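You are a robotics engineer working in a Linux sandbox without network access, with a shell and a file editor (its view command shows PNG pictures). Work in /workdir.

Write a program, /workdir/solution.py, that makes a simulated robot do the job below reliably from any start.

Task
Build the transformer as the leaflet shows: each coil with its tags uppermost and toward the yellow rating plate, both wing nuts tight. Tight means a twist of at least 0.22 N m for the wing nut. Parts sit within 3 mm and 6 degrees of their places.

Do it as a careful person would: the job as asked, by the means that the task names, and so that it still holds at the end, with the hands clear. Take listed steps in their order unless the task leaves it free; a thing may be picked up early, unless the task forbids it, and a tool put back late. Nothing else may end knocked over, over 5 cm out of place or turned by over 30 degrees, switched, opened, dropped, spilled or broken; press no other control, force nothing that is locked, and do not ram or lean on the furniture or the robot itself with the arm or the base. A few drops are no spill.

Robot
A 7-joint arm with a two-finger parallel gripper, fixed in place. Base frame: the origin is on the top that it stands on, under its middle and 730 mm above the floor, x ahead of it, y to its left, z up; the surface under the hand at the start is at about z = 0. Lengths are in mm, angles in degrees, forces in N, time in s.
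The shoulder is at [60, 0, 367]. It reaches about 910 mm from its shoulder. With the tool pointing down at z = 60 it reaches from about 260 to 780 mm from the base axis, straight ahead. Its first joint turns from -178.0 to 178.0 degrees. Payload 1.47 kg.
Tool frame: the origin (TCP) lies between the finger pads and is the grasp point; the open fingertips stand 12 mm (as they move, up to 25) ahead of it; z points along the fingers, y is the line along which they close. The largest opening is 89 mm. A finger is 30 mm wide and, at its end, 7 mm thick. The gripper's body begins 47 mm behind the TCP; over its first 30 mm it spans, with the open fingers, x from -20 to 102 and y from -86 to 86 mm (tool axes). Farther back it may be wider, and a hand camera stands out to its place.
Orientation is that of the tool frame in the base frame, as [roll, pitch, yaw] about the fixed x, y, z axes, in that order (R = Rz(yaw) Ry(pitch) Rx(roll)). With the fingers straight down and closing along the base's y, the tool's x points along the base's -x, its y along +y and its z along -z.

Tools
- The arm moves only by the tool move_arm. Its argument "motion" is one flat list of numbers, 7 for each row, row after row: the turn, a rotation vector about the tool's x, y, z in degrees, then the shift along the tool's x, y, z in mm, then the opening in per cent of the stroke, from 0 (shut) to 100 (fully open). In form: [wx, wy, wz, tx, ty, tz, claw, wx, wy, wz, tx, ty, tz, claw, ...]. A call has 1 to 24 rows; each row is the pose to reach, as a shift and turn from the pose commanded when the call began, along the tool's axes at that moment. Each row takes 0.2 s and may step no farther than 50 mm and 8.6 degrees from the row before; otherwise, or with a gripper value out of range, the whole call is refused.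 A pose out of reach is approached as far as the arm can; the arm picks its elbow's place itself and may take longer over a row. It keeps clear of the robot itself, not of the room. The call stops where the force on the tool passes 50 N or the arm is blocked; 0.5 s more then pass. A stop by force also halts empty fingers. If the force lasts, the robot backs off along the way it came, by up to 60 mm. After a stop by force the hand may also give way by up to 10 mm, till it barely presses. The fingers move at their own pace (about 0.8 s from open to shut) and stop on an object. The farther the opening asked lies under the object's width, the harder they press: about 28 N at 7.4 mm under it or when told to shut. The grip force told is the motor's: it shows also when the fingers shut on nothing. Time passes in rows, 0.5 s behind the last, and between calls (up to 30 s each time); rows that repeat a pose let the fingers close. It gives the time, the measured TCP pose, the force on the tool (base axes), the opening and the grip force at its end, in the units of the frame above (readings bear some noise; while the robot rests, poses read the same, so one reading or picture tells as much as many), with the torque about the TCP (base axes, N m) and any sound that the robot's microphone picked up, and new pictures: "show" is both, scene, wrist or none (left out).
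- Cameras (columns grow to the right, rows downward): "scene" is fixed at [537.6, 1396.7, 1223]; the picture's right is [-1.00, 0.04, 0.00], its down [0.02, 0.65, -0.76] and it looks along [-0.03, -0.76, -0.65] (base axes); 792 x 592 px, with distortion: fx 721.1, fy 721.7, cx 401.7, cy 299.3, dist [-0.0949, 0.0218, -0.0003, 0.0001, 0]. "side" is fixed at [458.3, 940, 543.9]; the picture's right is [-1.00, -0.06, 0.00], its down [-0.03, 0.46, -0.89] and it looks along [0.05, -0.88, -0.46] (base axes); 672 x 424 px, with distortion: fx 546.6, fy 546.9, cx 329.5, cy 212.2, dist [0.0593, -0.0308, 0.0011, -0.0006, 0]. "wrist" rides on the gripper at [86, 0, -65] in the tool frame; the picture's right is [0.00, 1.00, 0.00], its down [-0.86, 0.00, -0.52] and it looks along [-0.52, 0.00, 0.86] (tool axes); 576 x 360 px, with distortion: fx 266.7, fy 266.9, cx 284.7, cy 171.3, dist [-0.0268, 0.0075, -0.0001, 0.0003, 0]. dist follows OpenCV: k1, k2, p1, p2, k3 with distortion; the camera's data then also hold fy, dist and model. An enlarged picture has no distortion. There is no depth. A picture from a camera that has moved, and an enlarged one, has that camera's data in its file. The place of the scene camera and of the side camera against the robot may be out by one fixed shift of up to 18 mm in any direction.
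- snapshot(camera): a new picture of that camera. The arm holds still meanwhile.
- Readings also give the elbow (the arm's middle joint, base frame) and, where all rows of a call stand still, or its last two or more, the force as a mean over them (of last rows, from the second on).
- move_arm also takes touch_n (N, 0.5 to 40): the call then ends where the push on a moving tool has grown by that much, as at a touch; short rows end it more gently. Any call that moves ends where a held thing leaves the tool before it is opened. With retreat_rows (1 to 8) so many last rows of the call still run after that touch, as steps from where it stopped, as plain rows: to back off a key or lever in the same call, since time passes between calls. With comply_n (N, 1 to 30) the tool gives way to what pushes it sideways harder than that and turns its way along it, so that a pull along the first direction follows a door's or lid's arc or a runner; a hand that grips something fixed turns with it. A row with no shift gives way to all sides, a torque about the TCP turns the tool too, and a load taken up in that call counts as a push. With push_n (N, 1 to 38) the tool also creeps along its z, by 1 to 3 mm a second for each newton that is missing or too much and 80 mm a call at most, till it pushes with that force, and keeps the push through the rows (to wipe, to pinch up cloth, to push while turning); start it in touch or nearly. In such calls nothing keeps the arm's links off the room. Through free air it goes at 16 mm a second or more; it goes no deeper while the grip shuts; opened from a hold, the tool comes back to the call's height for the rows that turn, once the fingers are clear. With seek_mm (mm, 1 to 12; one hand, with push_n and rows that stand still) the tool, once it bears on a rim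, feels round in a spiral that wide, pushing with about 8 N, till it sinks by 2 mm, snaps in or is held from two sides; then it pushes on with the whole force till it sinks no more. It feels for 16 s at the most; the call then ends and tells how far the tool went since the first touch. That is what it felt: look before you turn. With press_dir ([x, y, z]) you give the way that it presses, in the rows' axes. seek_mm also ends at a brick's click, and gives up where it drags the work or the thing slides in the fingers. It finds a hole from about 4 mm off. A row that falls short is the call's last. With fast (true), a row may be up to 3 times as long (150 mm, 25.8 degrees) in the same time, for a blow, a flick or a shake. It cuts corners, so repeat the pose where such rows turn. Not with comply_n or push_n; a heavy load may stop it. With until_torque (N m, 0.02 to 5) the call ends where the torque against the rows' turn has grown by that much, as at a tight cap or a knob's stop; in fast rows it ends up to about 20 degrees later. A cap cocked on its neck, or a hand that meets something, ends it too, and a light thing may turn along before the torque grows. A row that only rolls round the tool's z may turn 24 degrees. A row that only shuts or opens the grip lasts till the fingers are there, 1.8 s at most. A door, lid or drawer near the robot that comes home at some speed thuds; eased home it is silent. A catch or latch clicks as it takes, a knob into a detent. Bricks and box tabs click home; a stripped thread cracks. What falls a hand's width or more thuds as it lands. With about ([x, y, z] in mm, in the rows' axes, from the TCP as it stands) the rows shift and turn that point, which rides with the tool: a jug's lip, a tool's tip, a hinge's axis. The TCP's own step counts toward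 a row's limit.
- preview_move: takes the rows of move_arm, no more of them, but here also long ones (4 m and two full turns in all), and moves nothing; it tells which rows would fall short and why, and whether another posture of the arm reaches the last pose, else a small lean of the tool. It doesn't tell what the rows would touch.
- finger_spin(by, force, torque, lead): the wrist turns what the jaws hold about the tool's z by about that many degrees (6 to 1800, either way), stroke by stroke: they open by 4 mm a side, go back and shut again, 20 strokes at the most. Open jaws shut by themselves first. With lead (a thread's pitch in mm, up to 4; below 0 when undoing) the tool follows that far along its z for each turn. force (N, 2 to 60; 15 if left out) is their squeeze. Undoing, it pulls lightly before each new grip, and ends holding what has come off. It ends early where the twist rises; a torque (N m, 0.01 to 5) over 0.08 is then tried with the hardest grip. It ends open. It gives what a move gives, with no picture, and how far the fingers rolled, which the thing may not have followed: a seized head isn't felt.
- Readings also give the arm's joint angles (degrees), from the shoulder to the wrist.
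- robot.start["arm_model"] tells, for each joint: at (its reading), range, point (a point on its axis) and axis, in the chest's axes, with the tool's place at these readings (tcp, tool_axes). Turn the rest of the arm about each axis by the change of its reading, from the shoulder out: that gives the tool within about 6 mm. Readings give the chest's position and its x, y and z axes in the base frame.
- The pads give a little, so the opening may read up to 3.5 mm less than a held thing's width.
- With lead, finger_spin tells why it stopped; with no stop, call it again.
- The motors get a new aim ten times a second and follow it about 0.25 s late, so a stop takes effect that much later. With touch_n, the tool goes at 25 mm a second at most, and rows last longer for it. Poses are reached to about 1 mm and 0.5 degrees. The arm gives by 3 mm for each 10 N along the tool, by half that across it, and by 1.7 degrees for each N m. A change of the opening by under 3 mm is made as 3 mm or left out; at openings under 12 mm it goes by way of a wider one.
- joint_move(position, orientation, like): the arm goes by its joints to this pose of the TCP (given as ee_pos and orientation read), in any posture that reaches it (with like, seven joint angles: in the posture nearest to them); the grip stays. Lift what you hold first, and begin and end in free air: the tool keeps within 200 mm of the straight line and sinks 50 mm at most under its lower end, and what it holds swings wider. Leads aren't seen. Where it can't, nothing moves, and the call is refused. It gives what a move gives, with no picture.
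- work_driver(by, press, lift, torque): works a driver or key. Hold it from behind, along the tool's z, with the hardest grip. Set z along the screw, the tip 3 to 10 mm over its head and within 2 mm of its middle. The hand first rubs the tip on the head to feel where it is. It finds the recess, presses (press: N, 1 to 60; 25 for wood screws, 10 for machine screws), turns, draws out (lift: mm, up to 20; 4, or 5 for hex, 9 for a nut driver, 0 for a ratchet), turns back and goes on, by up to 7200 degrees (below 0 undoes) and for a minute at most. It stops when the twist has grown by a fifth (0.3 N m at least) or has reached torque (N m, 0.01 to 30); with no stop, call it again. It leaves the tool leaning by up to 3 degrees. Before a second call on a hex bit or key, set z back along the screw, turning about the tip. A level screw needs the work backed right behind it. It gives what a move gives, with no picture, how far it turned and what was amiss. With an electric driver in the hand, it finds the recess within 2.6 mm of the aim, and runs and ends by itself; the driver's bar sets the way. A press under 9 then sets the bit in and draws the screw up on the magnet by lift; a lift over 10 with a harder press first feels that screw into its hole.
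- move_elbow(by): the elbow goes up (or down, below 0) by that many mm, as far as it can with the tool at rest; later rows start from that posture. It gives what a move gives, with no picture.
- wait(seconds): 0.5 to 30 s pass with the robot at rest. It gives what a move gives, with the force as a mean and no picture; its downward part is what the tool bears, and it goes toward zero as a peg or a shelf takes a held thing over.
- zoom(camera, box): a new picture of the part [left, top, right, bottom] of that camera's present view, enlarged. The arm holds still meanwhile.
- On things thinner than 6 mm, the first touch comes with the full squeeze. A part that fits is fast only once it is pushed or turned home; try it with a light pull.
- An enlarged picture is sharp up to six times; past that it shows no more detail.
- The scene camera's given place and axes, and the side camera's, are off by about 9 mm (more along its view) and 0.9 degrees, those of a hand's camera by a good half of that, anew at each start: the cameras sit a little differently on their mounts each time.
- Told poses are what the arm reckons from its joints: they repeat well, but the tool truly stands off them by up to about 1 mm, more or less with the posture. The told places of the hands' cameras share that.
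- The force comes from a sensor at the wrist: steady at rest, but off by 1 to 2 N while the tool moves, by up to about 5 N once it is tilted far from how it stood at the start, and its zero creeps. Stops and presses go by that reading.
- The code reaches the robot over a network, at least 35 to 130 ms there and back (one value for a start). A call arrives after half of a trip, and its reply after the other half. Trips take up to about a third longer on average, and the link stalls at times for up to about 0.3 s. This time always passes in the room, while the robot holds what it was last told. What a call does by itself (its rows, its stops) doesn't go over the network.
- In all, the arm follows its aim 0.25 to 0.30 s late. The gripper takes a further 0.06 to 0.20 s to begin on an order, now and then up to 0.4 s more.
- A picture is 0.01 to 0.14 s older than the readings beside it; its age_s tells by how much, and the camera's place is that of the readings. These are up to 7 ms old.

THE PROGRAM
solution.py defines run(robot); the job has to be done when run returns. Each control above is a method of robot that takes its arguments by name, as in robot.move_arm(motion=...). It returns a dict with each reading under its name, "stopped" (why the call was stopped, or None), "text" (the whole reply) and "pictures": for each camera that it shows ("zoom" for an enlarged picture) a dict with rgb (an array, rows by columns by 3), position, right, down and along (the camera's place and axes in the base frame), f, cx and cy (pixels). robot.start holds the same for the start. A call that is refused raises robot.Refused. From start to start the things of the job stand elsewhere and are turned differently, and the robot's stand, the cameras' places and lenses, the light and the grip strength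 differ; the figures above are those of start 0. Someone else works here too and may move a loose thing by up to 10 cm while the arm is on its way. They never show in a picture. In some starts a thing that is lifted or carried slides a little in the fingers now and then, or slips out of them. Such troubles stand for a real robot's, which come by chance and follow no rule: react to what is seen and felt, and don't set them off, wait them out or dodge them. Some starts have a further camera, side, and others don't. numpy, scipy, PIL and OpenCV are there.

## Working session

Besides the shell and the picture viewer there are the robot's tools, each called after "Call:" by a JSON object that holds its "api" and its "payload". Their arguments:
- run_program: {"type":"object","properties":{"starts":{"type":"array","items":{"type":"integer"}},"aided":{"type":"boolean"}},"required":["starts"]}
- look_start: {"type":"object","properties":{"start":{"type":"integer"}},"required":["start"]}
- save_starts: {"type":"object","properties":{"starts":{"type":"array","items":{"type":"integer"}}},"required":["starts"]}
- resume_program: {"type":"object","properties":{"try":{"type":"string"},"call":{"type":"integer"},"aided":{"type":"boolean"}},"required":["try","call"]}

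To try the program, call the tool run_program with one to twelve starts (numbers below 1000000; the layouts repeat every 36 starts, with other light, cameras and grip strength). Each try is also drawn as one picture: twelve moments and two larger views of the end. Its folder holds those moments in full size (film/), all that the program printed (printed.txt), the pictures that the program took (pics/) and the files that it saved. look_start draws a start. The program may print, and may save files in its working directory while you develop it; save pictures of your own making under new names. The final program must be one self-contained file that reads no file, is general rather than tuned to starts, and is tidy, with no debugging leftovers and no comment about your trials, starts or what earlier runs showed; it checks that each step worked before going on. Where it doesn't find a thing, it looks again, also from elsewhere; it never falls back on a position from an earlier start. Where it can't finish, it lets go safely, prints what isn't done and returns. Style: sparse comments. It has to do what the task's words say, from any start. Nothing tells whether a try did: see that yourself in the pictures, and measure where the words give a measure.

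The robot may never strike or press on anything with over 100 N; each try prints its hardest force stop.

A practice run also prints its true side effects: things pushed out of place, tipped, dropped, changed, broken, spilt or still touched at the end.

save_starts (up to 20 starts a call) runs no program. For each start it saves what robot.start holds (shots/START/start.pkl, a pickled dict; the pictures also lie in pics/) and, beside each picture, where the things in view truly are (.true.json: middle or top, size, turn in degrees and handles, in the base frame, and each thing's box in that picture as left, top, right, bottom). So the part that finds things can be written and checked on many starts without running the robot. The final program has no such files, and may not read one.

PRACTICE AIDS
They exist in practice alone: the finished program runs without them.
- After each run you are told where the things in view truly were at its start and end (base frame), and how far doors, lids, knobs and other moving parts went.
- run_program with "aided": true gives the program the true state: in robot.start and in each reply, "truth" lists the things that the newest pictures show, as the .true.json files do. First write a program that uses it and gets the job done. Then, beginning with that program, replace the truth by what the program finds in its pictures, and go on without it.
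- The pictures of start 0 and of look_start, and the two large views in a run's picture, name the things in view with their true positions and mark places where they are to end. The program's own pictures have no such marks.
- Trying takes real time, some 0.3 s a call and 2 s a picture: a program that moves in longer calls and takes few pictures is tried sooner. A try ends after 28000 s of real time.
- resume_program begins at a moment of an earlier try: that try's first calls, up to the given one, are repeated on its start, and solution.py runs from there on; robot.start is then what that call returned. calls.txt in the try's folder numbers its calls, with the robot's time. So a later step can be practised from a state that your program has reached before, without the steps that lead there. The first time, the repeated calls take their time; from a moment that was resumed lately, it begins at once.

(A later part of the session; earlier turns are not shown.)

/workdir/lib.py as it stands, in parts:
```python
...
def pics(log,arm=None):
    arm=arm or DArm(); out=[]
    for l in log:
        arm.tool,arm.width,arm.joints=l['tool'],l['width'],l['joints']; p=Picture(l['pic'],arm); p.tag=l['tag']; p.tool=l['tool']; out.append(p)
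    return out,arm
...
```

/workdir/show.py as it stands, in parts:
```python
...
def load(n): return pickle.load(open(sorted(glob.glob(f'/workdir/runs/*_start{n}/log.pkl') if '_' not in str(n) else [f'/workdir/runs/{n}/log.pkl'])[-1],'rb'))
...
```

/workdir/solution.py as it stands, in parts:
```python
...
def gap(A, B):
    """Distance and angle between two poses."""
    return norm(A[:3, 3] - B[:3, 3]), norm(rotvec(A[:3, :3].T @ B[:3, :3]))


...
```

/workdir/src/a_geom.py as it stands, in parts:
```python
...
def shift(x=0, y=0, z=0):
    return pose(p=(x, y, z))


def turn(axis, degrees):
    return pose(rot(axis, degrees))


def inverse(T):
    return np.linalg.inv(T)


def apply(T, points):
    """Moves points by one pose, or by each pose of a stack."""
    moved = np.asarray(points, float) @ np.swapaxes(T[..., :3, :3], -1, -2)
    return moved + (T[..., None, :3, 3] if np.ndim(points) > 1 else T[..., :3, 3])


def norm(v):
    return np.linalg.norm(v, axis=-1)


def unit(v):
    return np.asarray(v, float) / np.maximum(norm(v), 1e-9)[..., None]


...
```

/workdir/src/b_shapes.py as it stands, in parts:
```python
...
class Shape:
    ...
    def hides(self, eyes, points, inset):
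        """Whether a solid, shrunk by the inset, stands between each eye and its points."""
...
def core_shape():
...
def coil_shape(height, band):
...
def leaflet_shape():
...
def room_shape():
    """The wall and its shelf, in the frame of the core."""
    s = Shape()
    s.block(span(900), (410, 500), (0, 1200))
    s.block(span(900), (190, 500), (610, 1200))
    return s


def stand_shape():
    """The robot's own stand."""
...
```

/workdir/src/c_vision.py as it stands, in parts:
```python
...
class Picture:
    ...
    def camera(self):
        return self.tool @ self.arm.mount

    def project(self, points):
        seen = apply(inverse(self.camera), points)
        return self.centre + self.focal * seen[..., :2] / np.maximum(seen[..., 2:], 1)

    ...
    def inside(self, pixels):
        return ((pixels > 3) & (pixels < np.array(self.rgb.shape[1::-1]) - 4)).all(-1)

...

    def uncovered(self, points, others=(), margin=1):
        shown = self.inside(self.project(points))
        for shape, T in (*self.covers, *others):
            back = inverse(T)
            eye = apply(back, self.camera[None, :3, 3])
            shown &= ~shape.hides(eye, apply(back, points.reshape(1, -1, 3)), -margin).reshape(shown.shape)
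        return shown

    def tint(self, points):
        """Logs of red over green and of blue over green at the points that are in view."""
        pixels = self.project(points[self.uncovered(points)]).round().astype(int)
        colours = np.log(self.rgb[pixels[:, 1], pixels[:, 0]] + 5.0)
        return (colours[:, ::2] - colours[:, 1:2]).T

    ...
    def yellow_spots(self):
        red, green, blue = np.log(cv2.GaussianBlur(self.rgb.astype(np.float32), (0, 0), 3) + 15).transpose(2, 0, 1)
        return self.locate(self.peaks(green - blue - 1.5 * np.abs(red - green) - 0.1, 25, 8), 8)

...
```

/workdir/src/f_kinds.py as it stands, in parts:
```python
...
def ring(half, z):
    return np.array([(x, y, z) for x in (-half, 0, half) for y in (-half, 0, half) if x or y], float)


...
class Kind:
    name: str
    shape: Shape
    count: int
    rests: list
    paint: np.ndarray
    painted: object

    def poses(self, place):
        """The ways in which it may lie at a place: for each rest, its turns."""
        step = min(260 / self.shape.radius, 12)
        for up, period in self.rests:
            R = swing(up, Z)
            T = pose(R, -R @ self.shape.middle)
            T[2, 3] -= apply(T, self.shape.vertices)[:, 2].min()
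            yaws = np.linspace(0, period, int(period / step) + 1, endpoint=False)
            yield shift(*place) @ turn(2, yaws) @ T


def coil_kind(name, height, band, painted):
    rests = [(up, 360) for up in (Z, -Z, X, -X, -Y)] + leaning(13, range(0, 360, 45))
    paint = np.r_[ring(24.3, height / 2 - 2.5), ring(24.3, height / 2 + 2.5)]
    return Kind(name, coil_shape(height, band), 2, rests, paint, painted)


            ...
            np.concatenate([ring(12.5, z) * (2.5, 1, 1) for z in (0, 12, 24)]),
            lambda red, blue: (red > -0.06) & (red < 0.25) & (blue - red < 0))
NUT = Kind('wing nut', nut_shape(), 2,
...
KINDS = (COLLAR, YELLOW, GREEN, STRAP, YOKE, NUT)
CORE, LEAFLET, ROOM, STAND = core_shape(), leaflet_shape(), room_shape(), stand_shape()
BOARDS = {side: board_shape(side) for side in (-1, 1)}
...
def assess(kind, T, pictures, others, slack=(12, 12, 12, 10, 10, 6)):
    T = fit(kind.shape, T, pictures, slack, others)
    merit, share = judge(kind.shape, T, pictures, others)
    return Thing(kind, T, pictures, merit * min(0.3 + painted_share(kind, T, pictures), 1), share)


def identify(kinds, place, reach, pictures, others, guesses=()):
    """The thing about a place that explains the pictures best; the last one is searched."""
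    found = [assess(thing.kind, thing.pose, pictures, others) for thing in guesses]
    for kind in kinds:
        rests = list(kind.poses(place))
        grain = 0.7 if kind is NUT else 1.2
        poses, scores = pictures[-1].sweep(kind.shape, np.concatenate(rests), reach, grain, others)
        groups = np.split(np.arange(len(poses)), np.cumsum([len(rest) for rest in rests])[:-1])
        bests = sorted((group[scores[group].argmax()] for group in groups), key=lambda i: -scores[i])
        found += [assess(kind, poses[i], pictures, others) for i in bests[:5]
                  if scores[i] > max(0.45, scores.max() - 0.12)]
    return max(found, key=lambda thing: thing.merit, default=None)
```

```bash
cd /workdir && cat lib.py show.py fake.py dev_collect.py; cat /tmp/t6.py; cat /tmp/t.py; cat build.sh; ls; ls runs; head -40 tab.txt
```

```text
import glob,pickle,sys,types,time
m=types.ModuleType('sol'); sys.modules['sol']=m
for f in sorted(glob.glob('/workdir/src/*.py')): exec(compile(open(f).read(),f,'exec'),m.__dict__)
globals().update({k:v for k,v in m.__dict__.items() if k[0]!='_'}); SOL=m
from mont import mont
from show import load
np.set_printoptions(precision=2,suppress=True,linewidth=180)
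class DArm:
    def __init__(s): s.mount=CAMERA
def pics(log,arm=None):
    arm=arm or DArm(); out=[]
    for l in log:
        arm.tool,arm.width,arm.joints=l['tool'],l['width'],l['joints']; p=Picture(l['pic'],arm); p.tag=l['tag']; p.tool=l['tool']; out.append(p)
    return out,arm
def overlay(pic,items,k=1,text='',others=()):
    im=cv2.resize(pic.rgb[...,::-1],None,fx=k,fy=k,interpolation=cv2.INTER_CUBIC)
    for shape,T in items:
        P,U,N,S=(v[0] for v in pic.outline(shape,T[None])); S&=pic.uncovered(P[None],others)[0]
        for u in U[S]: cv2.circle(im,tuple(int(x) for x in np.round(((u+0.5)*k-0.5)*8)),8,(255,0,255),-1,cv2.LINE_AA,3)
    cv2.putText(im,text,(4,16),0,0.55,(0,0,0),3); cv2.putText(im,text,(4,16),0,0.55,(255,255,255),1)
    return im
import sys,pickle,glob
from mont import mont
def load(n): return pickle.load(open(sorted(glob.glob(f'/workdir/runs/*_start{n}/log.pkl') if '_' not in str(n) else [f'/workdir/runs/{n}/log.pkl'])[-1],'rb'))
if __name__=='__main__':
    tags=sys.argv[1].split(','); cols=int(sys.argv[2]); sc=float(sys.argv[3]); ims=[]
    for n in sys.argv[4:]:
        ims+=[l['pic']['rgb'][...,::-1] for l in load(n)['log'] if any(t in l['tag'] for t in tags)]
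    mont(ims,'/workdir/v/a.png',cols,sc)
"""kinematic stand-in for the robot"""
import pickle,json,numpy as np
from scipy.spatial.transform import Rotation
def truth(s):
    T={}
    for c in ('scene','side','wrist'):
        for th in json.load(open(f'/workdir/shots/{s}/pics/000_{c}.true.json'))['things']: T[(th['name'],tuple(th['centre']))]=th
    return list(T.values())
class Fake:
    class Refused(Exception): pass
    def __init__(s,n,G,verbose=False):
        s.G=G; s.start=pickle.load(open(f'/workdir/shots/{n}/start.pkl','rb')); s.q=np.array(s.start['joint angles']); s.w=88.8; s.tr=truth(n); s.start['truth']=s.tr; s.t=0; s.v=verbose; s.njm=0
        s.T=G['forward'](s.q)[0]; s.hold=None
    def reply(s,stop=None):
        return {'ee_pos':s.T[:3,3].tolist(),'orientation':Rotation.from_matrix(s.T[:3,:3]).as_euler('xyz',degrees=True).tolist(),'joint angles':s.q.tolist(),'force':[0,0,0],'moment':[0,0,0],'width':s.w,'stopped':stop,'time_s':round(s.t,1),'truth':s.tr,'grasp_force':0,'text':''}
    def joint_move(s,position,orientation,like):
        s.t+=0.8+np.abs(np.array(like)-s.q).max()/40; s.q=np.array(like); s.T=s.G['forward'](s.q)[0]; s.njm+=1
        if s.v: print('  jm',np.round(position),np.round(s.q))
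        return s.reply()
    def move_arm(s,motion,**k):
        M=np.array(motion).reshape(-1,7); T0=s.T; G=s.G; s.t+=0.5+0.2*len(M)
        for r in M:
            T=T0@G['pose'](G['from_rotvec'](r[:3]),r[3:6]); q=G['nearest'](T,s.q)
            if q is None: print('  SHORT'); return s.reply('short')
            s.q,s.T=q,T; s.w=max(r[6]*0.888,s.hold or 0)
        return s.reply()
    def move_elbow(s,by):
        Q=s.G['solutions'](s.T); s.q=Q[s.G['strain'](Q).argmin()]; return s.reply()
    def zoom(s,camera,box):
        s.t+=1; r=s.reply(); r['pictures']={'zoom':{}}; return r
import pickle,time
class Picture:
    def __init__(s,d,arm): s.d=d; LOG.append(dict(tag=TAG[0],pic=d,tool=arm.tool,width=arm.width,joints=arm.joints))
LOG=[];TAG=['']
def run(robot):
    np.set_printoptions(precision=1,suppress=True,linewidth=170)
    t0=time.time()
    arm=Arm(robot); TR={(t['name'],tuple(t['centre'])):t for t in (robot.start['truth']['things'] if isinstance(robot.start['truth'],dict) else robot.start['truth'])}
    z=robot.zoom
    def zoom(**k):
        r=z(**k); tr=r['truth']
        for t in (tr['things'] if isinstance(tr,dict) else tr): TR[(t['name'],tuple(t['centre']))]=t
        return r
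    class RB:
        Refused=robot.Refused; move_elbow=staticmethod(robot.move_elbow); move_arm=staticmethod(robot.move_arm)
        @staticmethod
        def joint_move(**k):
            r=robot.joint_move(**k); e=np.abs(np.array(r['joint angles'])-k['like']).max()
            if e>10 or r['stopped']: print('jm',np.array(k['position']),e,r['time_s'],r['stopped'])
            return r
    RB.zoom=staticmethod(zoom); arm.robot=RB
    table=Shape(); table.block(span(2000),span(2000),(-50,0))
    base=[(table,np.eye(4),0),(stand_shape(),np.eye(4),8)]
    b=heading(arm.tool[:3,3]-SHOULDER)
    lay=Shape(); lay.block(span(2000),span(2000),(0,120))
    sp=Space(base+[(lay,np.eye(4),0)])
    arm.jaws(0); arm.unwind(); print(arm.joints)
    for i,bb in enumerate((b,0.)):
        P=SHOULDER*X+rot(2,bb)@(340,0,0); ok=arm.travel(sp,viewpoint(P,bb,20,380)); TAG[0]=f'scan{i}'; ok or print('scan failed'); arm.picture()
        if [t for t in TR.values() if 'core' in t['name']]: break
    co=[t for t in TR.values() if 'core' in t['name']][0]; C=shift(*co['centre'][:2])@turn(2,co['yaw'])
    TAG[0]='corezoom'; arm.picture(apply(C,corners((-110,-90,0),(110,90,141))))
    lf=Shape(); lf.block(span(400),(0,400),(-300,0),shift(y=130)@turn(0,60)); low=Shape(); low.block(span(2000),span(2000),(0,50))
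    sp=Space(base+[(low,np.eye(4),0),(core_shape(),C,10),(room_shape(),C,0),(lf,C,0)])
    cb=heading(C[:3,3]-SHOULDER); T=viewpoint(C[:3,3]+(0,0,125),cb,0,165)
    q=sp.posture(T,arm.joints)
    for i,a in enumerate((-120,-40,40,120)):
        q[6]=a; arm.follow(arm.route(sp,q.copy()) if i==0 else [q]); TAG[0]=f'spin{i}'; arm.picture(apply(C,core_shape().vertices))
    for u in (-290,0,290):
        P=apply(C,(u,10,0)); bb=heading(P-SHOULDER)
        for db,lean in itertools.product((0,30,-30,60,-60),(31,20,42,10,0,52,-10)):
            if arm.travel(sp,viewpoint(P,bb+db,lean,400)): break
        print(u,lean,db,end=' | '); TAG[0]=f'wide{u}'; arm.picture()
        for box in ((0,0,320,200),(256,0,576,200),(0,160,320,360),(256,160,576,360)):
            TAG[0]=f'tile{u}'; Picture(zoom(camera='wrist',box=list(box))['pictures']['zoom'],arm)
        for t in list(TR.values()):
            uu=apply(inverse(C),t['centre'])[0]
            if u and uu*u>0 and t['name'].split()[-1] in('coil','nut','yoke','strap','collar'):
                r=max(t['size'])/2+20; TAG[0]=t['name']; arm.picture(t['centre']+corners((-r*.8,-r*.8,0),(r*.8,r*.8,0)))
    pickle.dump(dict(log=LOG,truth=list(TR.values())),open('log.pkl','wb')); print('real',time.time()-t0)
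import sys; sys.path.insert(0,'/workdir')
from lib import *
ims=[]
def calib(D):
    P,arm=pics(D['log']); co=[t for t in D['truth'] if 'core' in t['name']][0]; C=shift(*co['centre'][:2])@turn(2,co['yaw'])
    S=[p for p in P if p.tag[:4] in ('spin','core')]; Fs=[]
    for p in S:
        T,s=p.sweep(CORE,np.concatenate([shift(z=z)@C@turn(2,np.arange(-3,4,3.)) for z in (-9,-3,3,9)]),20,1.0)
        Fs.append(fit(CORE,T[s.argmax()],[p],(1,1,5,10,10,6),reaches=(4,3,3,2,1.5,1,1)))
    C=calibrate(arm,CORE,S,Fs); print('core',[np.array(judge(CORE,C,[p])) for p in S])
    return P,arm,C
if __name__=='__main__':
  for n in sys.argv[1:]:
    D=load(n); P,arm,C=calib(D)
    for p in P:
        ks=[k for k in KINDS if k.name in p.tag]
        if not ks: continue
        k=ks[0]; mid=p.locate(np.array([288,179.]),15.); t=min([t for t in D['truth'] if t['name']==p.tag],key=lambda t:norm(np.array(t['centre'])-mid)); c=np.array(t['centre'])
        if not p.uncovered(c[None],margin=8)[0]: continue
        out=[]; t0=time.time(); info=[]
        for kk in KINDS:
            th=identify([kk],(c[0]+5,c[1]-7,5),30,[p],())
            out.append(f'{"*" if kk is k else " "}{th.merit:4.0f}/{th.share:.2f}' if th else '    -     ')
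            if kk is k and th: info=[th.middle-c,round(angle(th.pose[:3,2],Z)),t['tilt'],round(painted_share(k,th.pose,[p]),2)]
        print(n,f'{k.name[:6]:6}',*out,*info,round(time.time()-t0,1))
import sys; sys.path.insert(0,'/workdir')
from fake import *
G={'__name__':'x'}; import types; m=types.ModuleType('x'); sys.modules['x']=m; G=m.__dict__
exec(open('/workdir/solution.py').read(),G)
for s in map(int,sys.argv[1:]):
    print('==',s); G['run'](Fake(s,G))
armv.py
base.py
base2.py
dev_collect.py
explib.py
explib2.py
fake.py
grip.py
kin.py
lib.py
meas.py
meas2.py
meas3.py
mont.py
mounts.pkl
pics
room.py
runs
shapes0.py
shots
show.py
solution.py
src
start0
stats.py
tab.py
tab.txt
v
vis0.py
002_start1
004_start0
005_start0
006_start0
007_start0
008_start0
009_start0
010_start0
010_start31
011_start12
011_start30
011_start31
== start 0 [461.4, -33.4, 277.1] ['scene', 'wrist', 'side'] 16
   clamp strap [222.0, -205.0, 20.0] r=302 [112.0, 30.0, 5.0] -43.0 0 [17.0, 22.0] 
   coil board [626.0, 223.0, 10.0] r=664 [260.0, 220.0, 20.0] -135.0 0 [0.0, 20.0] 
   green coil [295.0, -150.0, 21.0] r=330 [50.0, 61.0, 24.0] -133.0 0 [9.0, 33.0] 
   green coil [617.0, 178.0, 21.0] r=642 [50.0, 61.0, 24.0] -144.0 0 [9.0, 33.0] 
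   laminated yoke [735.0, 151.0, 16.0] r=750 [97.0, 25.0, 24.0] 48.0 21 [0.0, 31.0] 
   transformer core [445.0, 50.0, 70.0] r=447 [160.0, 110.0, 141.0] -135.0 0 [0.0, 141.0] 
   transformer leaflet [565.0, -187.0, 133.0] r=595 [420.0, 193.0, 265.0] -132.0 0 [0.0, 265.0] 
   wing nut [193.0, -265.0, 11.0] r=327 [38.0, 15.0, 21.0] -160.0 0 [0.0, 21.0] 
   wing nut [787.0, 295.0, 8.0] r=840 [38.0, 15.0, 21.0] 141.0 90 [0.0, 15.0] 
   yellow coil [377.0, -113.0, 24.0] r=393 [50.0, 61.0, 30.0] -167.0 0 [9.0, 39.0] 
   yellow coil [685.0, 393.0, 19.0] r=789 [50.0, 61.0, 30.0] -172.0 8 [-1.0, 40.0] 
   yoke board [252.0, -116.0, 10.0] r=277 [260.0, 220.0, 20.0] -133.0 0 [0.0, 20.0] 
== start 1 [379.9, 94.7, 371.3] ['scene', 'wrist', 'side'] 15
   clamp strap [298.0, -131.0, 20.0] r=325 [112.0, 30.0, 5.0] -6.0 0 [17.0, 22.0] 
   green coil [321.0, -43.0, 21.0] r=323 [50.0, 61.0, 24.0] -96.0 0 [9.0, 33.0] 
   green coil [390.0, 678.0, 12.0] r=782 [50.0, 61.0, 24.0] 120.0 0 [0.0, 24.0] 
   laminated yoke [202.0, 640.0, 19.0] r=671 [97.0, 25.0, 24.0] -37.0 10 [0.0, 37.0] 
   transformer core [280.0, 250.0, 70.0] r=375 [160.0, 110.0, 141.0] -90.0 0 [0.0, 141.0] 
   transformer leaflet [563.0, 365.0, 133.0] r=670 [420.0, 193.0, 265.0] -88.0 0 [0.0, 265.0] 
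   wing nut [390.0, -48.0, 7.0] r=392 [38.0, 15.0, 21.0] -137.0 88 [-6.0, 21.0] 
   wing nut [408.0, 558.0, 8.0] r=691 [38.0, 15.0, 21.0] 92.0 90 [0.0, 15.0] 
   yellow coil [351.0, 24.0, 24.0] r=351 [50.0, 61.0, 30.0] 83.0 0 [9.0, 39.0] 
   yellow coil [385.0, 480.0, 24.0] r=615 [50.0, 61.0, 30.0] -174.0 0 [9.0, 39.0] 
   yoke board [267.0, -43.0, 10.0] r=270 [260.0, 220.0, 20.0] -96.0 0 [0.0, 20.0] 
== start 2 [453.5, 91.9, 268.2] ['scene', 'wrist', 'side'] 14
   clamp strap [99.0, -361.0, 20.0] r=374 [112.0, 30.0, 5.0] -45.0 0 [17.0, 22.0] 
   coil board [484.0, 81.0, 10.0] r=490 [260.0, 220.0, 20.0] -135.0 0 [0.0, 20.0] 
   green coil [173.0, -307.0, 21.0] r=352 [50.0, 61.0, 24.0] -135.0 0 [9.0, 33.0] 
   green coil [567.0, 200.0, 19.0] r=601 [50.0, 61.0, 24.0] -29.0 11 [0.0, 38.0] 
   laminated yoke [643.0, 97.0, 21.0] r=650 [97.0, 25.0, 24.0] 25.0 0 [9.0, 33.0] 
   transformer core [304.0, -92.0, 70.0] r=317 [160.0, 110.0, 141.0] -135.0 0 [0.0, 141.0] 
   wing nut [98.0, -446.0, 8.0] r=456 [38.0, 15.0, 21.0] 150.0 90 [0.0, 15.0] 
   wing nut [487.0, 139.0, 17.0] r=506 [38.0, 15.0, 21.0] 122.0 90 [9.0, 24.0] 
   yellow coil [278.0, -301.0, 21.0] r=409 [50.0, 61.0, 30.0] -127.0 11 [0.0, 43.0] 
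   yellow coil [572.0, -18.0, 20.0] r=572 [50.0, 61.0, 30.0] 97.0 10 [-1.0, 42.0] 
== start 3 [134.3, -403.8, 274.1] ['scene', 'wrist', 'side'] 15
   clamp strap [99.0, -361.0, 20.0] r=374 [112.0, 30.0, 5.0] -45.0 0 [17.0, 22.0] 
   green coil [173.0, -307.0, 21.0] r=352 [50.0, 61.0, 24.0] -135.0 0 [9.0, 33.0] 
   green coil [595.0, 75.0, 21.0] r=599 [50.0, 61.0, 24.0] 58.0 0 [9.0, 33.0] cat: build.sh: No such file or directory
```

View /workdir/start0/pics/000_scene.png

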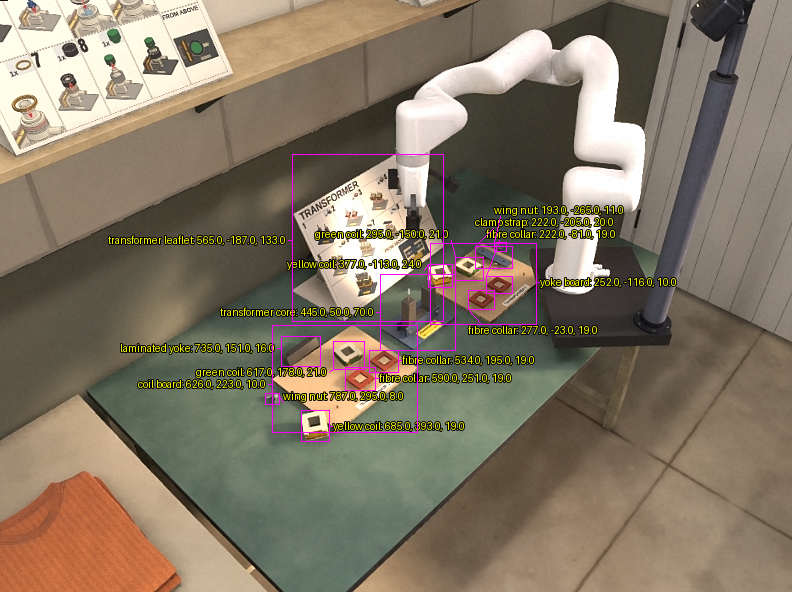

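```bash
cd /workdir && python show.py scan,wide 3 0.8 30 31 12 && cat mont.py && python - <<'E'
import json
d=json.load(open('/workdir/shots/0/pics/000_scene.true.json'))
print(d.keys()); 
for t in d['things'][:20]: print(t)
print(open('/workdir/shots/0/pics/000_wrist.json').read())
import pickle
s=pickle.load(open('/workdir/shots/0/start.pkl','rb')); print(s.keys()); print({k:(v if k!='rgb' else v.shape) for k,v in s['pictures']['wrist'].items()})
E
```

```text
import sys,cv2,numpy as np
def mont(files,out,cols=2,scale=1.0):
    ims=[cv2.imread(f) if isinstance(f,str) else f for f in files]
    ims=[cv2.resize(i,None,fx=scale,fy=scale,interpolation=cv2.INTER_CUBIC if scale>1 else cv2.INTER_AREA) for i in ims]
    h=max(i.shape[0] for i in ims); w=max(i.shape[1] for i in ims)
    rows=(len(ims)+cols-1)//cols
    M=np.zeros((rows*h,cols*w,3),np.uint8)
    for k,i in enumerate(ims):
        M[(k//cols)*h:(k//cols)*h+i.shape[0],(k%cols)*w:(k%cols)*w+i.shape[1]]=i
    cv2.imwrite(out,M)
if __name__=='__main__':
    mont(sys.argv[4:],sys.argv[1],int(sys.argv[2]),float(sys.argv[3]))
dict_keys(['time_s', 'things'])
{'name': 'fibre collar', 'centre': [534.0, 195.0, 19.0], 'size': [48.0, 48.0, 6.0], 'yaw': -135.0, 'tilt': 0, 'foot_top_z': [16.0, 22.0], 'box': [369, 350, 398, 372]}
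{'name': 'fibre collar', 'centre': [590.0, 251.0, 19.0], 'size': [48.0, 48.0, 6.0], 'yaw': -135.0, 'tilt': 0, 'foot_top_z': [16.0, 22.0], 'box': [345, 367, 375, 390]}
{'name': 'yellow coil', 'centre': [685.0, 393.0, 19.0], 'size': [50.0, 61.0, 30.0], 'yaw': -172.0, 'tilt': 8, 'foot_top_z': [-1.0, 40.0], 'box': [301, 410, 329, 441]}
{'name': 'green coil', 'centre': [617.0, 178.0, 21.0], 'size': [50.0, 61.0, 24.0], 'yaw': -144.0, 'tilt': 0, 'foot_top_z': [9.0, 33.0], 'box': [333, 341, 364, 369]}
{'name': 'fibre collar', 'centre': [277.0, -23.0, 19.0], 'size': [48.0, 48.0, 6.0], 'yaw': -133.0, 'tilt': 0, 'foot_top_z': [16.0, 22.0], 'box': [468, 290, 494, 309]}
{'name': 'fibre collar', 'centre': [222.0, -81.0, 19.0], 'size': [48.0, 48.0, 6.0], 'yaw': -133.0, 'tilt': 0, 'foot_top_z': [16.0, 22.0], 'box': [486, 276, 512, 293]}
{'name': 'yellow coil', 'centre': [377.0, -113.0, 24.0], 'size': [50.0, 61.0, 30.0], 'yaw': -167.0, 'tilt': 0, 'foot_top_z': [9.0, 39.0], 'box': [428, 264, 452, 287]}
{'name': 'green coil', 'centre': [295.0, -150.0, 21.0], 'size': [50.0, 61.0, 24.0], 'yaw': -133.0, 'tilt': 0, 'foot_top_z': [9.0, 33.0], 'box': [455, 257, 483, 280]}
{'name': 'laminated yoke', 'centre': [735.0, 151.0, 16.0], 'size': [97.0, 25.0, 24.0], 'yaw': 48.0, 'tilt': 21, 'foot_top_z': [0.0, 31.0], 'box': [281, 336, 320, 366]}
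{'name': 'clamp strap', 'centre': [222.0, -205.0, 20.0], 'size': [112.0, 30.0, 5.0], 'yaw': -43.0, 'tilt': 0, 'foot_top_z': [17.0, 22.0], 'box': [475, 246, 512, 268]}
{'name': 'wing nut', 'centre': [787.0, 295.0, 8.0], 'size': [38.0, 15.0, 21.0], 'yaw': 141.0, 'tilt': 90, 'foot_top_z': [0.0, 15.0], 'box': [265, 393, 279, 404]}
{'name': 'wing nut', 'centre': [193.0, -265.0, 11.0], 'size': [38.0, 15.0, 21.0], 'yaw': -160.0, 'tilt': 0, 'foot_top_z': [0.0, 21.0], 'box': [494, 242, 506, 251]}
{'name': 'transformer core', 'centre': [445.0, 50.0, 70.0], 'size': [160.0, 110.0, 141.0], 'yaw': -135.0, 'tilt': 0, 'foot_top_z': [0.0, 141.0], 'box': [380, 274, 455, 350]}
{'name': 'transformer leaflet', 'centre': [565.0, -187.0, 133.0], 'size': [420.0, 193.0, 265.0], 'yaw': -132.0, 'tilt': 0, 'foot_top_z': [0.0, 265.0], 'box': [292, 154, 443, 321]}
{'name': 'yoke board', 'centre': [252.0, -116.0, 10.0], 'size': [260.0, 220.0, 20.0], 'yaw': -133.0, 'tilt': 0, 'foot_top_z': [0.0, 20.0], 'box': [430, 243, 536, 324]}
{'name': 'coil board', 'centre': [626.0, 223.0, 10.0], 'size': [260.0, 220.0, 20.0], 'yaw': -135.0, 'tilt': 0, 'foot_top_z': [0.0, 20.0], 'box': [272, 325, 417, 432]}
{"position": [374.4, -33.3, 341.0], "right": [0.0004, 1.0, 0.0014], "down": [0.8544, -0.0011, 0.5197], "along": [0.5197, 0.0009, -0.8544], "f": 266.7, "cx": 284.7, "cy": 171.3, "fy": 266.9, "dist": [-0.0268, 0.0075, -0.0001, 0.0003, 0], "model": "radial", "age_s": 0.028}
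dict_keys(['stopped', 'text', 'time_s', 'ee_pos', 'orientation', 'force', 'moment', 'width', 'grasp_force', 'joint angles', 'elbow', 'chest position', 'chest axes', 'pictures', 'arm_model'])
{'position': array([374.4, -33.3, 341. ]), 'right': array([4.0e-04, 1.0e+00, 1.4e-03]), 'down': array([ 0.8544, -0.0011,  0.5197]), 'along': array([ 0.5197,  0.0009, -0.8544]), 'f': 266.7, 'cx': 284.7, 'cy': 171.3, 'fy': 266.9, 'dist': array([-0.0268,  0.0075, -0.0001,  0.0003,  0.    ]), 'model': 'radial', 'age_s': 0.028, 'rgb': (360, 576, 3)}
```

View /workdir/v/a.png

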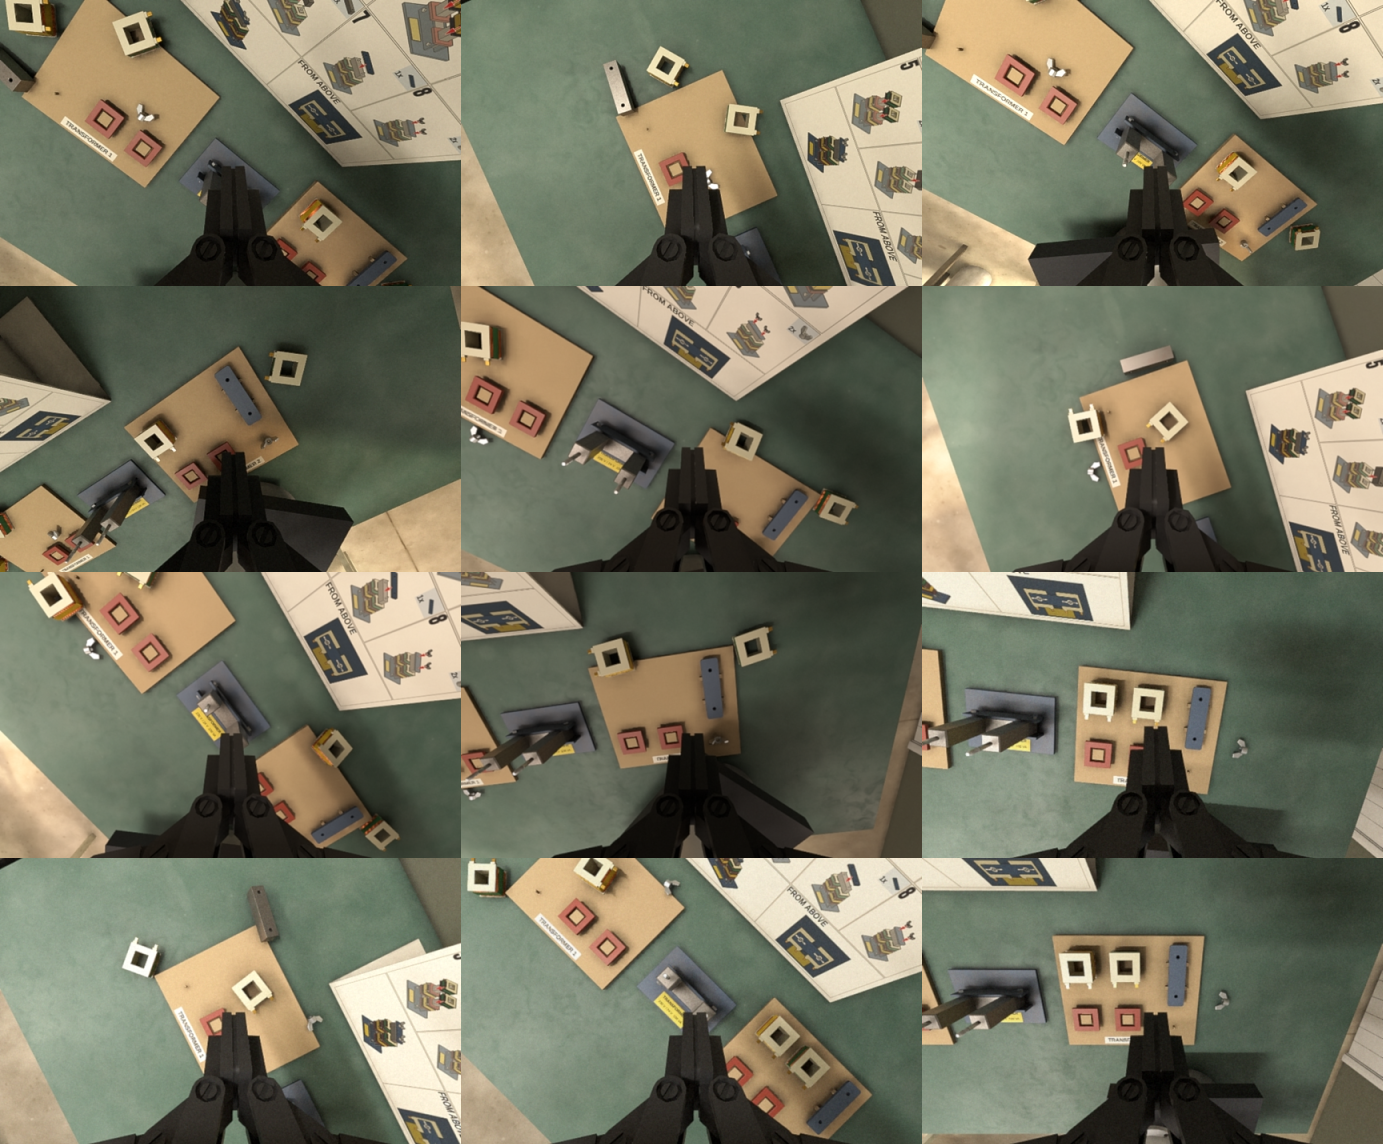

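```bash
cd /workdir && df -h . | tail -1 && ls runs/011_start30 runs/011_start30/pics | head -30 && cat runs/011_start30/pics/$(ls runs/011_start30/pics | grep json | sed -n 3p) && du -sh runs/* && head -5 runs/011_start30/calls.txt | cut -c1-300; python - <<'E'
import pickle
for r in ('007_start0','008_start0','009_start0'):
    print(r); print(open(f'/workdir/runs/{r}/printed.txt').read()[-1800:])
E
```

```text
/dev/vda        252G  1.8G   80G   3% /
runs/011_start30:
calls.txt
film
film.png
log.pkl
pics
printed.txt
solution.py

runs/011_start30/pics:
000_scene.json
000_scene.png
000_side.json
000_side.png
000_wrist.json
000_wrist.png
009_zoom.json
009_zoom.png
010_zoom.json
010_zoom.png
012_zoom.json
012_zoom.png
015_zoom.json
015_zoom.png
017_zoom.json
017_zoom.png
019_zoom.json
019_zoom.png
022_zoom.json
022_zoom.png
{"position": [375.6, -32.6, 404.3], "right": [-0.0017, 1.0, -0.001], "down": [0.8551, 0.0019, 0.5185], "along": [0.5185, 0.0, -0.8551], "f": 266.7, "cx": 284.7, "cy": 171.3, "fy": 266.9, "dist": [-0.0268, 0.0075, -0.0001, 0.0003, 0], "model": "radial", "age_s": 0.121}1.3M	runs/002_start1
8.9M	runs/004_start0
34M	runs/005_start0
21M	runs/006_start0
13M	runs/007_start0
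4.1M	runs/008_start0
15M	runs/009_start0
5.9M	runs/010_start0
5.3M	runs/010_start31
35M	runs/011_start12
34M	runs/011_start30
32M	runs/011_start31
1 1.9 s move_arm
2 5.2 s joint_move
3 7.0 s move_elbow
4 8.1 s joint_move
5 11.3 s joint_move
007_start0
66.1] 4.0 13.8
jm [420.  25. 250.] [ 0.4 -0.2 -0.3] 0.22 [ 12. -15.  -8. 146.  -3.  49.  51.] [9.8, -14.9, -5.9, 146.0, -1.8, 48.7, 50.2] None 3.1
go [420.   24.8 190. ] err [-0.5  0.2  0.2] 0.22 None [9.8, -7.1, -6.0, 150.1, -0.9, 36.8, 49.6] 4.0 18.0
rows {} [420.5, 24.8, 180.4] [179.8, -0.2, -44.9] F [0.0, 0.2, -0.1] M [-0.04, -0.01, -0.01] 4.0 25.6 None 18.8 50.2 []
   left [ 0.5  0.  -0.6] [ 0.2 -0.2  0.1]
rows {} [419.4, 24.6, 181.2] [-179.8, 0.1, -45.0] F [0.1, 0.0, -0.1] M [0.01, 0.01, 0.0] 4.0 26.3 None 19.6 49.3 []
   left [-0.6 -0.2  0.2] [-0.2  0.1 -0. ]
rows {} [420.7, 24.9, 181.3] [179.8, -0.3, -44.9] F [0.0, 0.2, 0.0] M [-0.02, -0.01, -0.01] 4.0 26.1 None 20.5 50.2 []
   left [0.7 0.1 0.3] [ 0.2 -0.3  0.1]
real 31.596824169158936
rows {'touch_n': 3} [419.6, 24.6, 175.2] [179.8, -0.2, -45.0] F [-0.8, -0.1, -0.4] M [-0.04, 0.03, -0.01] 4.0 26.4 stopped in row 11: the force on the tool changed by as much as was asked; the commanded pose now lies on the row's line, as far along as the tool got 23.4 50.1 ["stopped in row 11: the force on the tool changed by as much as was asked; the commanded pose now lies on the row's line, as far along as the tool got"]
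rows {'push_n': 5} [419.7, 24.6, 175.2] [179.7, -0.1, -45.0] F [-4.3, -0.3, 3.8] M [-0.02, 0.06, -0.02] 4.0 26.2 None 25.7 50.0 ['mean force: [-4.71, -0.31, 4.84]']
rows {'push_n': 5, 'until_torque': 0.15} [420.4, 24.5, 174.9] [-180.0, -0.1, -171.1] F [-3.1, 0.1, 5.3] M [-0.02, 0.08, 0.04] 4.0 25.4 None 28.1 174.9 ['out of reach, approached as far as the arm can: row 9 (row 9: joint 7 at its end (1 is at the shoulder); short by 0.0 mm and 9.0 degrees)']
rows {'touch_n': 4} [420.4, 24.5, 174.9] [-179.9, -0.1, -171.2] F [0.7, -2.4, -2.1] M [-0.04, -0.02, 0.03] 4.0 26.0 None 30.3 175.2 []
real 51.18117570877075

008_start0
time_s: 65.6
ee_pos: [419.8, 24.2, 174.8]
orientation: [179.8, 0.4, 8.7]
force: [0.2, 0.1, -0.1]
mean force: [0.43, 0.14, 0.07]
moment: [-0.01, 0.04, -0.01]
width: 12.8
grasp_force: 0.1
joint angles: [7.0, -4.2, -3.1, 150.3, -0.9, 34.3, -4.1]
elbow: [91.2, 1.0, 663.1]
chest position: [0.0, -0.0, 367.1]
chest axes: [[1.0, 0.0, 0.0], [0.0, 1.0, 0.0], [0.0, 0.0, 1.0]]
fingers rolled: 360.0
strokes: 4
Traceback (most recent call last):
  File "solution.py", line 118, in run
    a.zoomat('side',[420,24.8,143],25,'spun')
    ~~~~~~~~^^^^^^^^^^^^^^^^^^^^^^^^^^^^^^^^^
  File "solution.py", line 77, in zoomat
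    q=s.r.start['pictures'][cam]; c,al,ri,dn,f,cx,cy=[q[k] for k in('position','along','right','down','f','cx','cy')]; H,W=q['rgb'].shape[:2]
      ~~~~~~~~~~~~~~~~~~~~~^^^^^
KeyError: 'side'

009_start0
.2] M [-0.04, -0.09, 0.04] 4.0 26.0 None 68.0 174.7 []
rows {} [418.2, 24.5, 173.9] [-179.9, -0.3, -171.5] F [0.1, 0.3, 0.2] M [-0.04, 0.02, 0.01] 48.8 0.0 None 69.6 174.9 ['mean force: [0.0, 0.05, 0.16]']
real 53.50666642189026
go [418.2  24.5 233.9] err [ 1.3  0.  -0. ] 0.51 None [-3.5, -13.0, 7.4, 147.1, 2.1, 46.0, 173.3] 48.8 70.8
jm [445  50 200] [ 0.5  0.4 -0.5] 0.24 [-12.  -4.  19. 144.   2.  39.  51.] [-7.8, -3.3, 15.4, 143.9, 1.2, 39.3, 51.4] None 3.2
go [445.3  49.7 201.3] err [0.15 0.46 0.22] 0.17 None [-7.8, -3.6, 15.4, 143.9, 1.3, 39.7, 51.4] 48.8 74.8
go [445.9  50.2 200.9] err [-0.5  -0.11  0.57] 0.17 None [-7.8, -3.6, 15.4, 143.9, 1.3, 39.7, 51.4] 48.8 75.8
go [444.7  50.1 200.3] err [-0.14  0.   -0.21] 0.17 None [-7.8, -3.6, 15.4, 144.1, 1.3, 39.4, 51.4] 48.8 76.7
go [444.9  50.6 200.2] err [-0.45 -0.52  0.06] 0.17 None [-7.8, -3.6, 15.4, 144.1, 1.3, 39.4, 51.4] 48.8 77.6
go [446.8  50.8 198.8] err [-0.15  0.39  0.45] 0.17 None [-7.8, -3.0, 15.4, 143.7, 1.1, 39.3, 51.7] 48.8 78.6
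go [446.2  50.7 198.7] err [0.35 0.4  0.52] 0.17 None [-7.8, -3.0, 15.4, 143.7, 1.1, 39.3, 51.7] 48.8 79.5
go [445.9  50.6 199.1] err [-0.12  0.26  0.23] 0.24 None [-7.8, -3.3, 15.3, 144.0, 1.9, 39.1, 51.3] 48.8 80.4
go [446.6  51.  199.2] err [ 0.21 -0.13  0.  ] 0.3 None [-7.9, -3.1, 15.3, 143.8, 1.8, 39.1, 51.9] 48.8 81.4
go [450.2  53.7 199.9] err [-0.1   0.34 -0.81] 0.19 None [-7.7, -2.3, 15.6, 142.9, 0.8, 39.4, 53.8] 48.8 82.3
go [449.6  53.9 200.1] err [-0.35 -0.06  0.57] 0.2 None [-7.7, -2.7, 15.5, 143.1, 1.7, 39.4, 52.4] 48.8 83.2
go [449.3  53.3 201. ] err [ 0.26 -0.27  0.3 ] 0.28 None [-7.8, -2.9, 15.4, 143.1, 1.8, 39.6, 52.1] 48.8 84.2
go [450.1  53.9 201.3] err [ 0.27  0.27 -0.32] 0.36 None [-7.7, -2.3, 15.6, 142.3, 0.9, 40.4, 53.1] 48.8 85.1
real 79.62450218200684
```

```bash
cd /workdir && python - <<'E'
import re
p='src/c_vision.py'; s=open(p).read()
old=s[s.index("    def uncovered("):s.index("    def tint(")]
new='''    def uncovered(self, points, others=(), margin=1):
        """Which points lie in the picture, and behind neither the fingers nor the others."""
        flat, eye = points.reshape(-1, 3), self.camera[:3, 3]
        shown, rays = self.inside(self.project(flat)), unit(flat - eye)
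        for shape, T in (*self.covers, *others):
            middle = apply(T, shape.middle) - eye
            near = shown & (middle @ middle - (rays @ middle) ** 2 < (shape.radius + margin) ** 2)
            if near.any():
                back = inverse(T)
                shown[near] = ~shape.hides(apply(back, eye)[None], apply(back, flat[near])[None], -margin)[0]
        return shown.reshape(points.shape[:-1])

'''
s=s.replace(old,new); open(p,'w').write(s)

p='src/f_kinds.py'; s=open(p).read()
s=s.replace('''    painted: object

''','''    painted: object
    twins: list = ()

''',1)
s=s.replace('''    return Kind(name, coil_shape(height, band), 2, rests, paint, painted)
''','''    twins = [turn(2, yaw) @ flip for yaw in range(0, 360, 90)
             for flip in (np.eye(4), shift(z=height) @ turn(1, 180))]
    return Kind(name, coil_shape(height, band), 2, rests, paint, painted, twins[1:])
''')
s=s.replace('''           lambda red, blue: (red > -0.06) & (red < 0.25) & (blue - red < 0))''','''           lambda red, blue: (red > -0.06) & (red < 0.25) & (blue - red < 0),
            [shift(z=12) @ turn(0, 90) @ shift(z=-12)])''')
s=s.replace('''CORE, LEAFLET, ROOM, STAND = core_shape(), leaflet_shape(), room_shape(), stand_shape()''','''CORE = Kind('core', core_shape(), 1, [(Z, 360)], ring(1, 8.1) * (30, 10, 1) - 37.8 * Y,
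            lambda red, blue: (red > -0.1) & (blue < -0.45), [turn(2, 180)])
LEAFLET, ROOM, STAND = leaflet_shape(), room_shape(), stand_shape()''')
s=s.replace('''    return max(found, key=lambda thing: thing.merit, default=None)
''','''    if not found:
        return None
    best = max(found, key=lambda thing: thing.merit)
    twins = [assess(best.kind, best.pose @ twin, pictures, others) for twin in best.kind.twins]
    return max([best, *twins], key=lambda thing: thing.merit)
''')
open(p,'w').write(s)
E
cat > /tmp/t7.py <<'E'
import sys; sys.path.insert(0,'/workdir')
from lib import *
ims=[]
for n in sys.argv[1:]:
    D=load(n); P,arm=pics(D['log']); co=[t for t in D['truth'] if 'core' in t['name']][0]; C=shift(*co['centre'][:2])@turn(2,co['yaw'])
    for p in P:
        if p.tag[:4] in('scan','wide'):
            t0=time.time(); S=p.yellow_spots(); pl=apply(C,(0,-37.8,8))
            print(n,p.tag,np.round(norm(S-pl)))
            if p.tag in('scan0','wide0'):
              for sp in S[:4]:
                th=identify([CORE],sp*(1,1,0),70,[p],())
                if th: print('   ',round(th.merit),round(th.share,2),np.array(gap(th.pose,C)),round(time.time()-t0,1))
E
python /tmp/t7.py 30 31 12
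```

```text
30 scan0 [416. 192. 228. 420. 447. 508. 300. 518.]
    -86 0.26 [218.74 175.73] 1.3
30 wide-290 [233. 305. 421. 395. 460. 334. 295. 195.]
30 wide0 [ 15. 192. 423. 227. 298. 363. 398. 384.]
    186 0.61 [4.02 1.47] 0.5
30 wide290 [444. 312.   8. 224. 360. 315. 436. 465.]
31 scan0 [286.   2. 415. 240. 404. 226. 483. 476.]
    557 0.76 [7.31 1.33] 1.2
    -17 0.36 [206.81 179.23] 2.0
31 wide-290 [240. 314. 159. 228. 278. 189. 256. 318.]
31 wide0 [  4. 230. 410. 241. 306. 391. 405. 281.]
    104 0.49 [9.13 2.92] 0.5
    -78 0.25 [288.03  10.56] 1.0
31 wide290 [ 25. 240. 282. 474. 476. 357. 224. 452.]
12 scan0 [ 25. 256. 292. 102. 182. 412. 398. 363.]
    577 0.72 [8.78 0.32] 1.0
    -44 0.35 [24.67  2.58] 2.2
12 wide-290 [271. 275. 187. 160. 433. 401. 266. 187.]
12 wide0 [ 17. 408. 265. 282. 256. 174. 281. 440.]
    21 0.41 [12.13  1.87] 0.4
12 wide290 [ 25. 255.  89. 155. 388. 404. 387. 392.]
```

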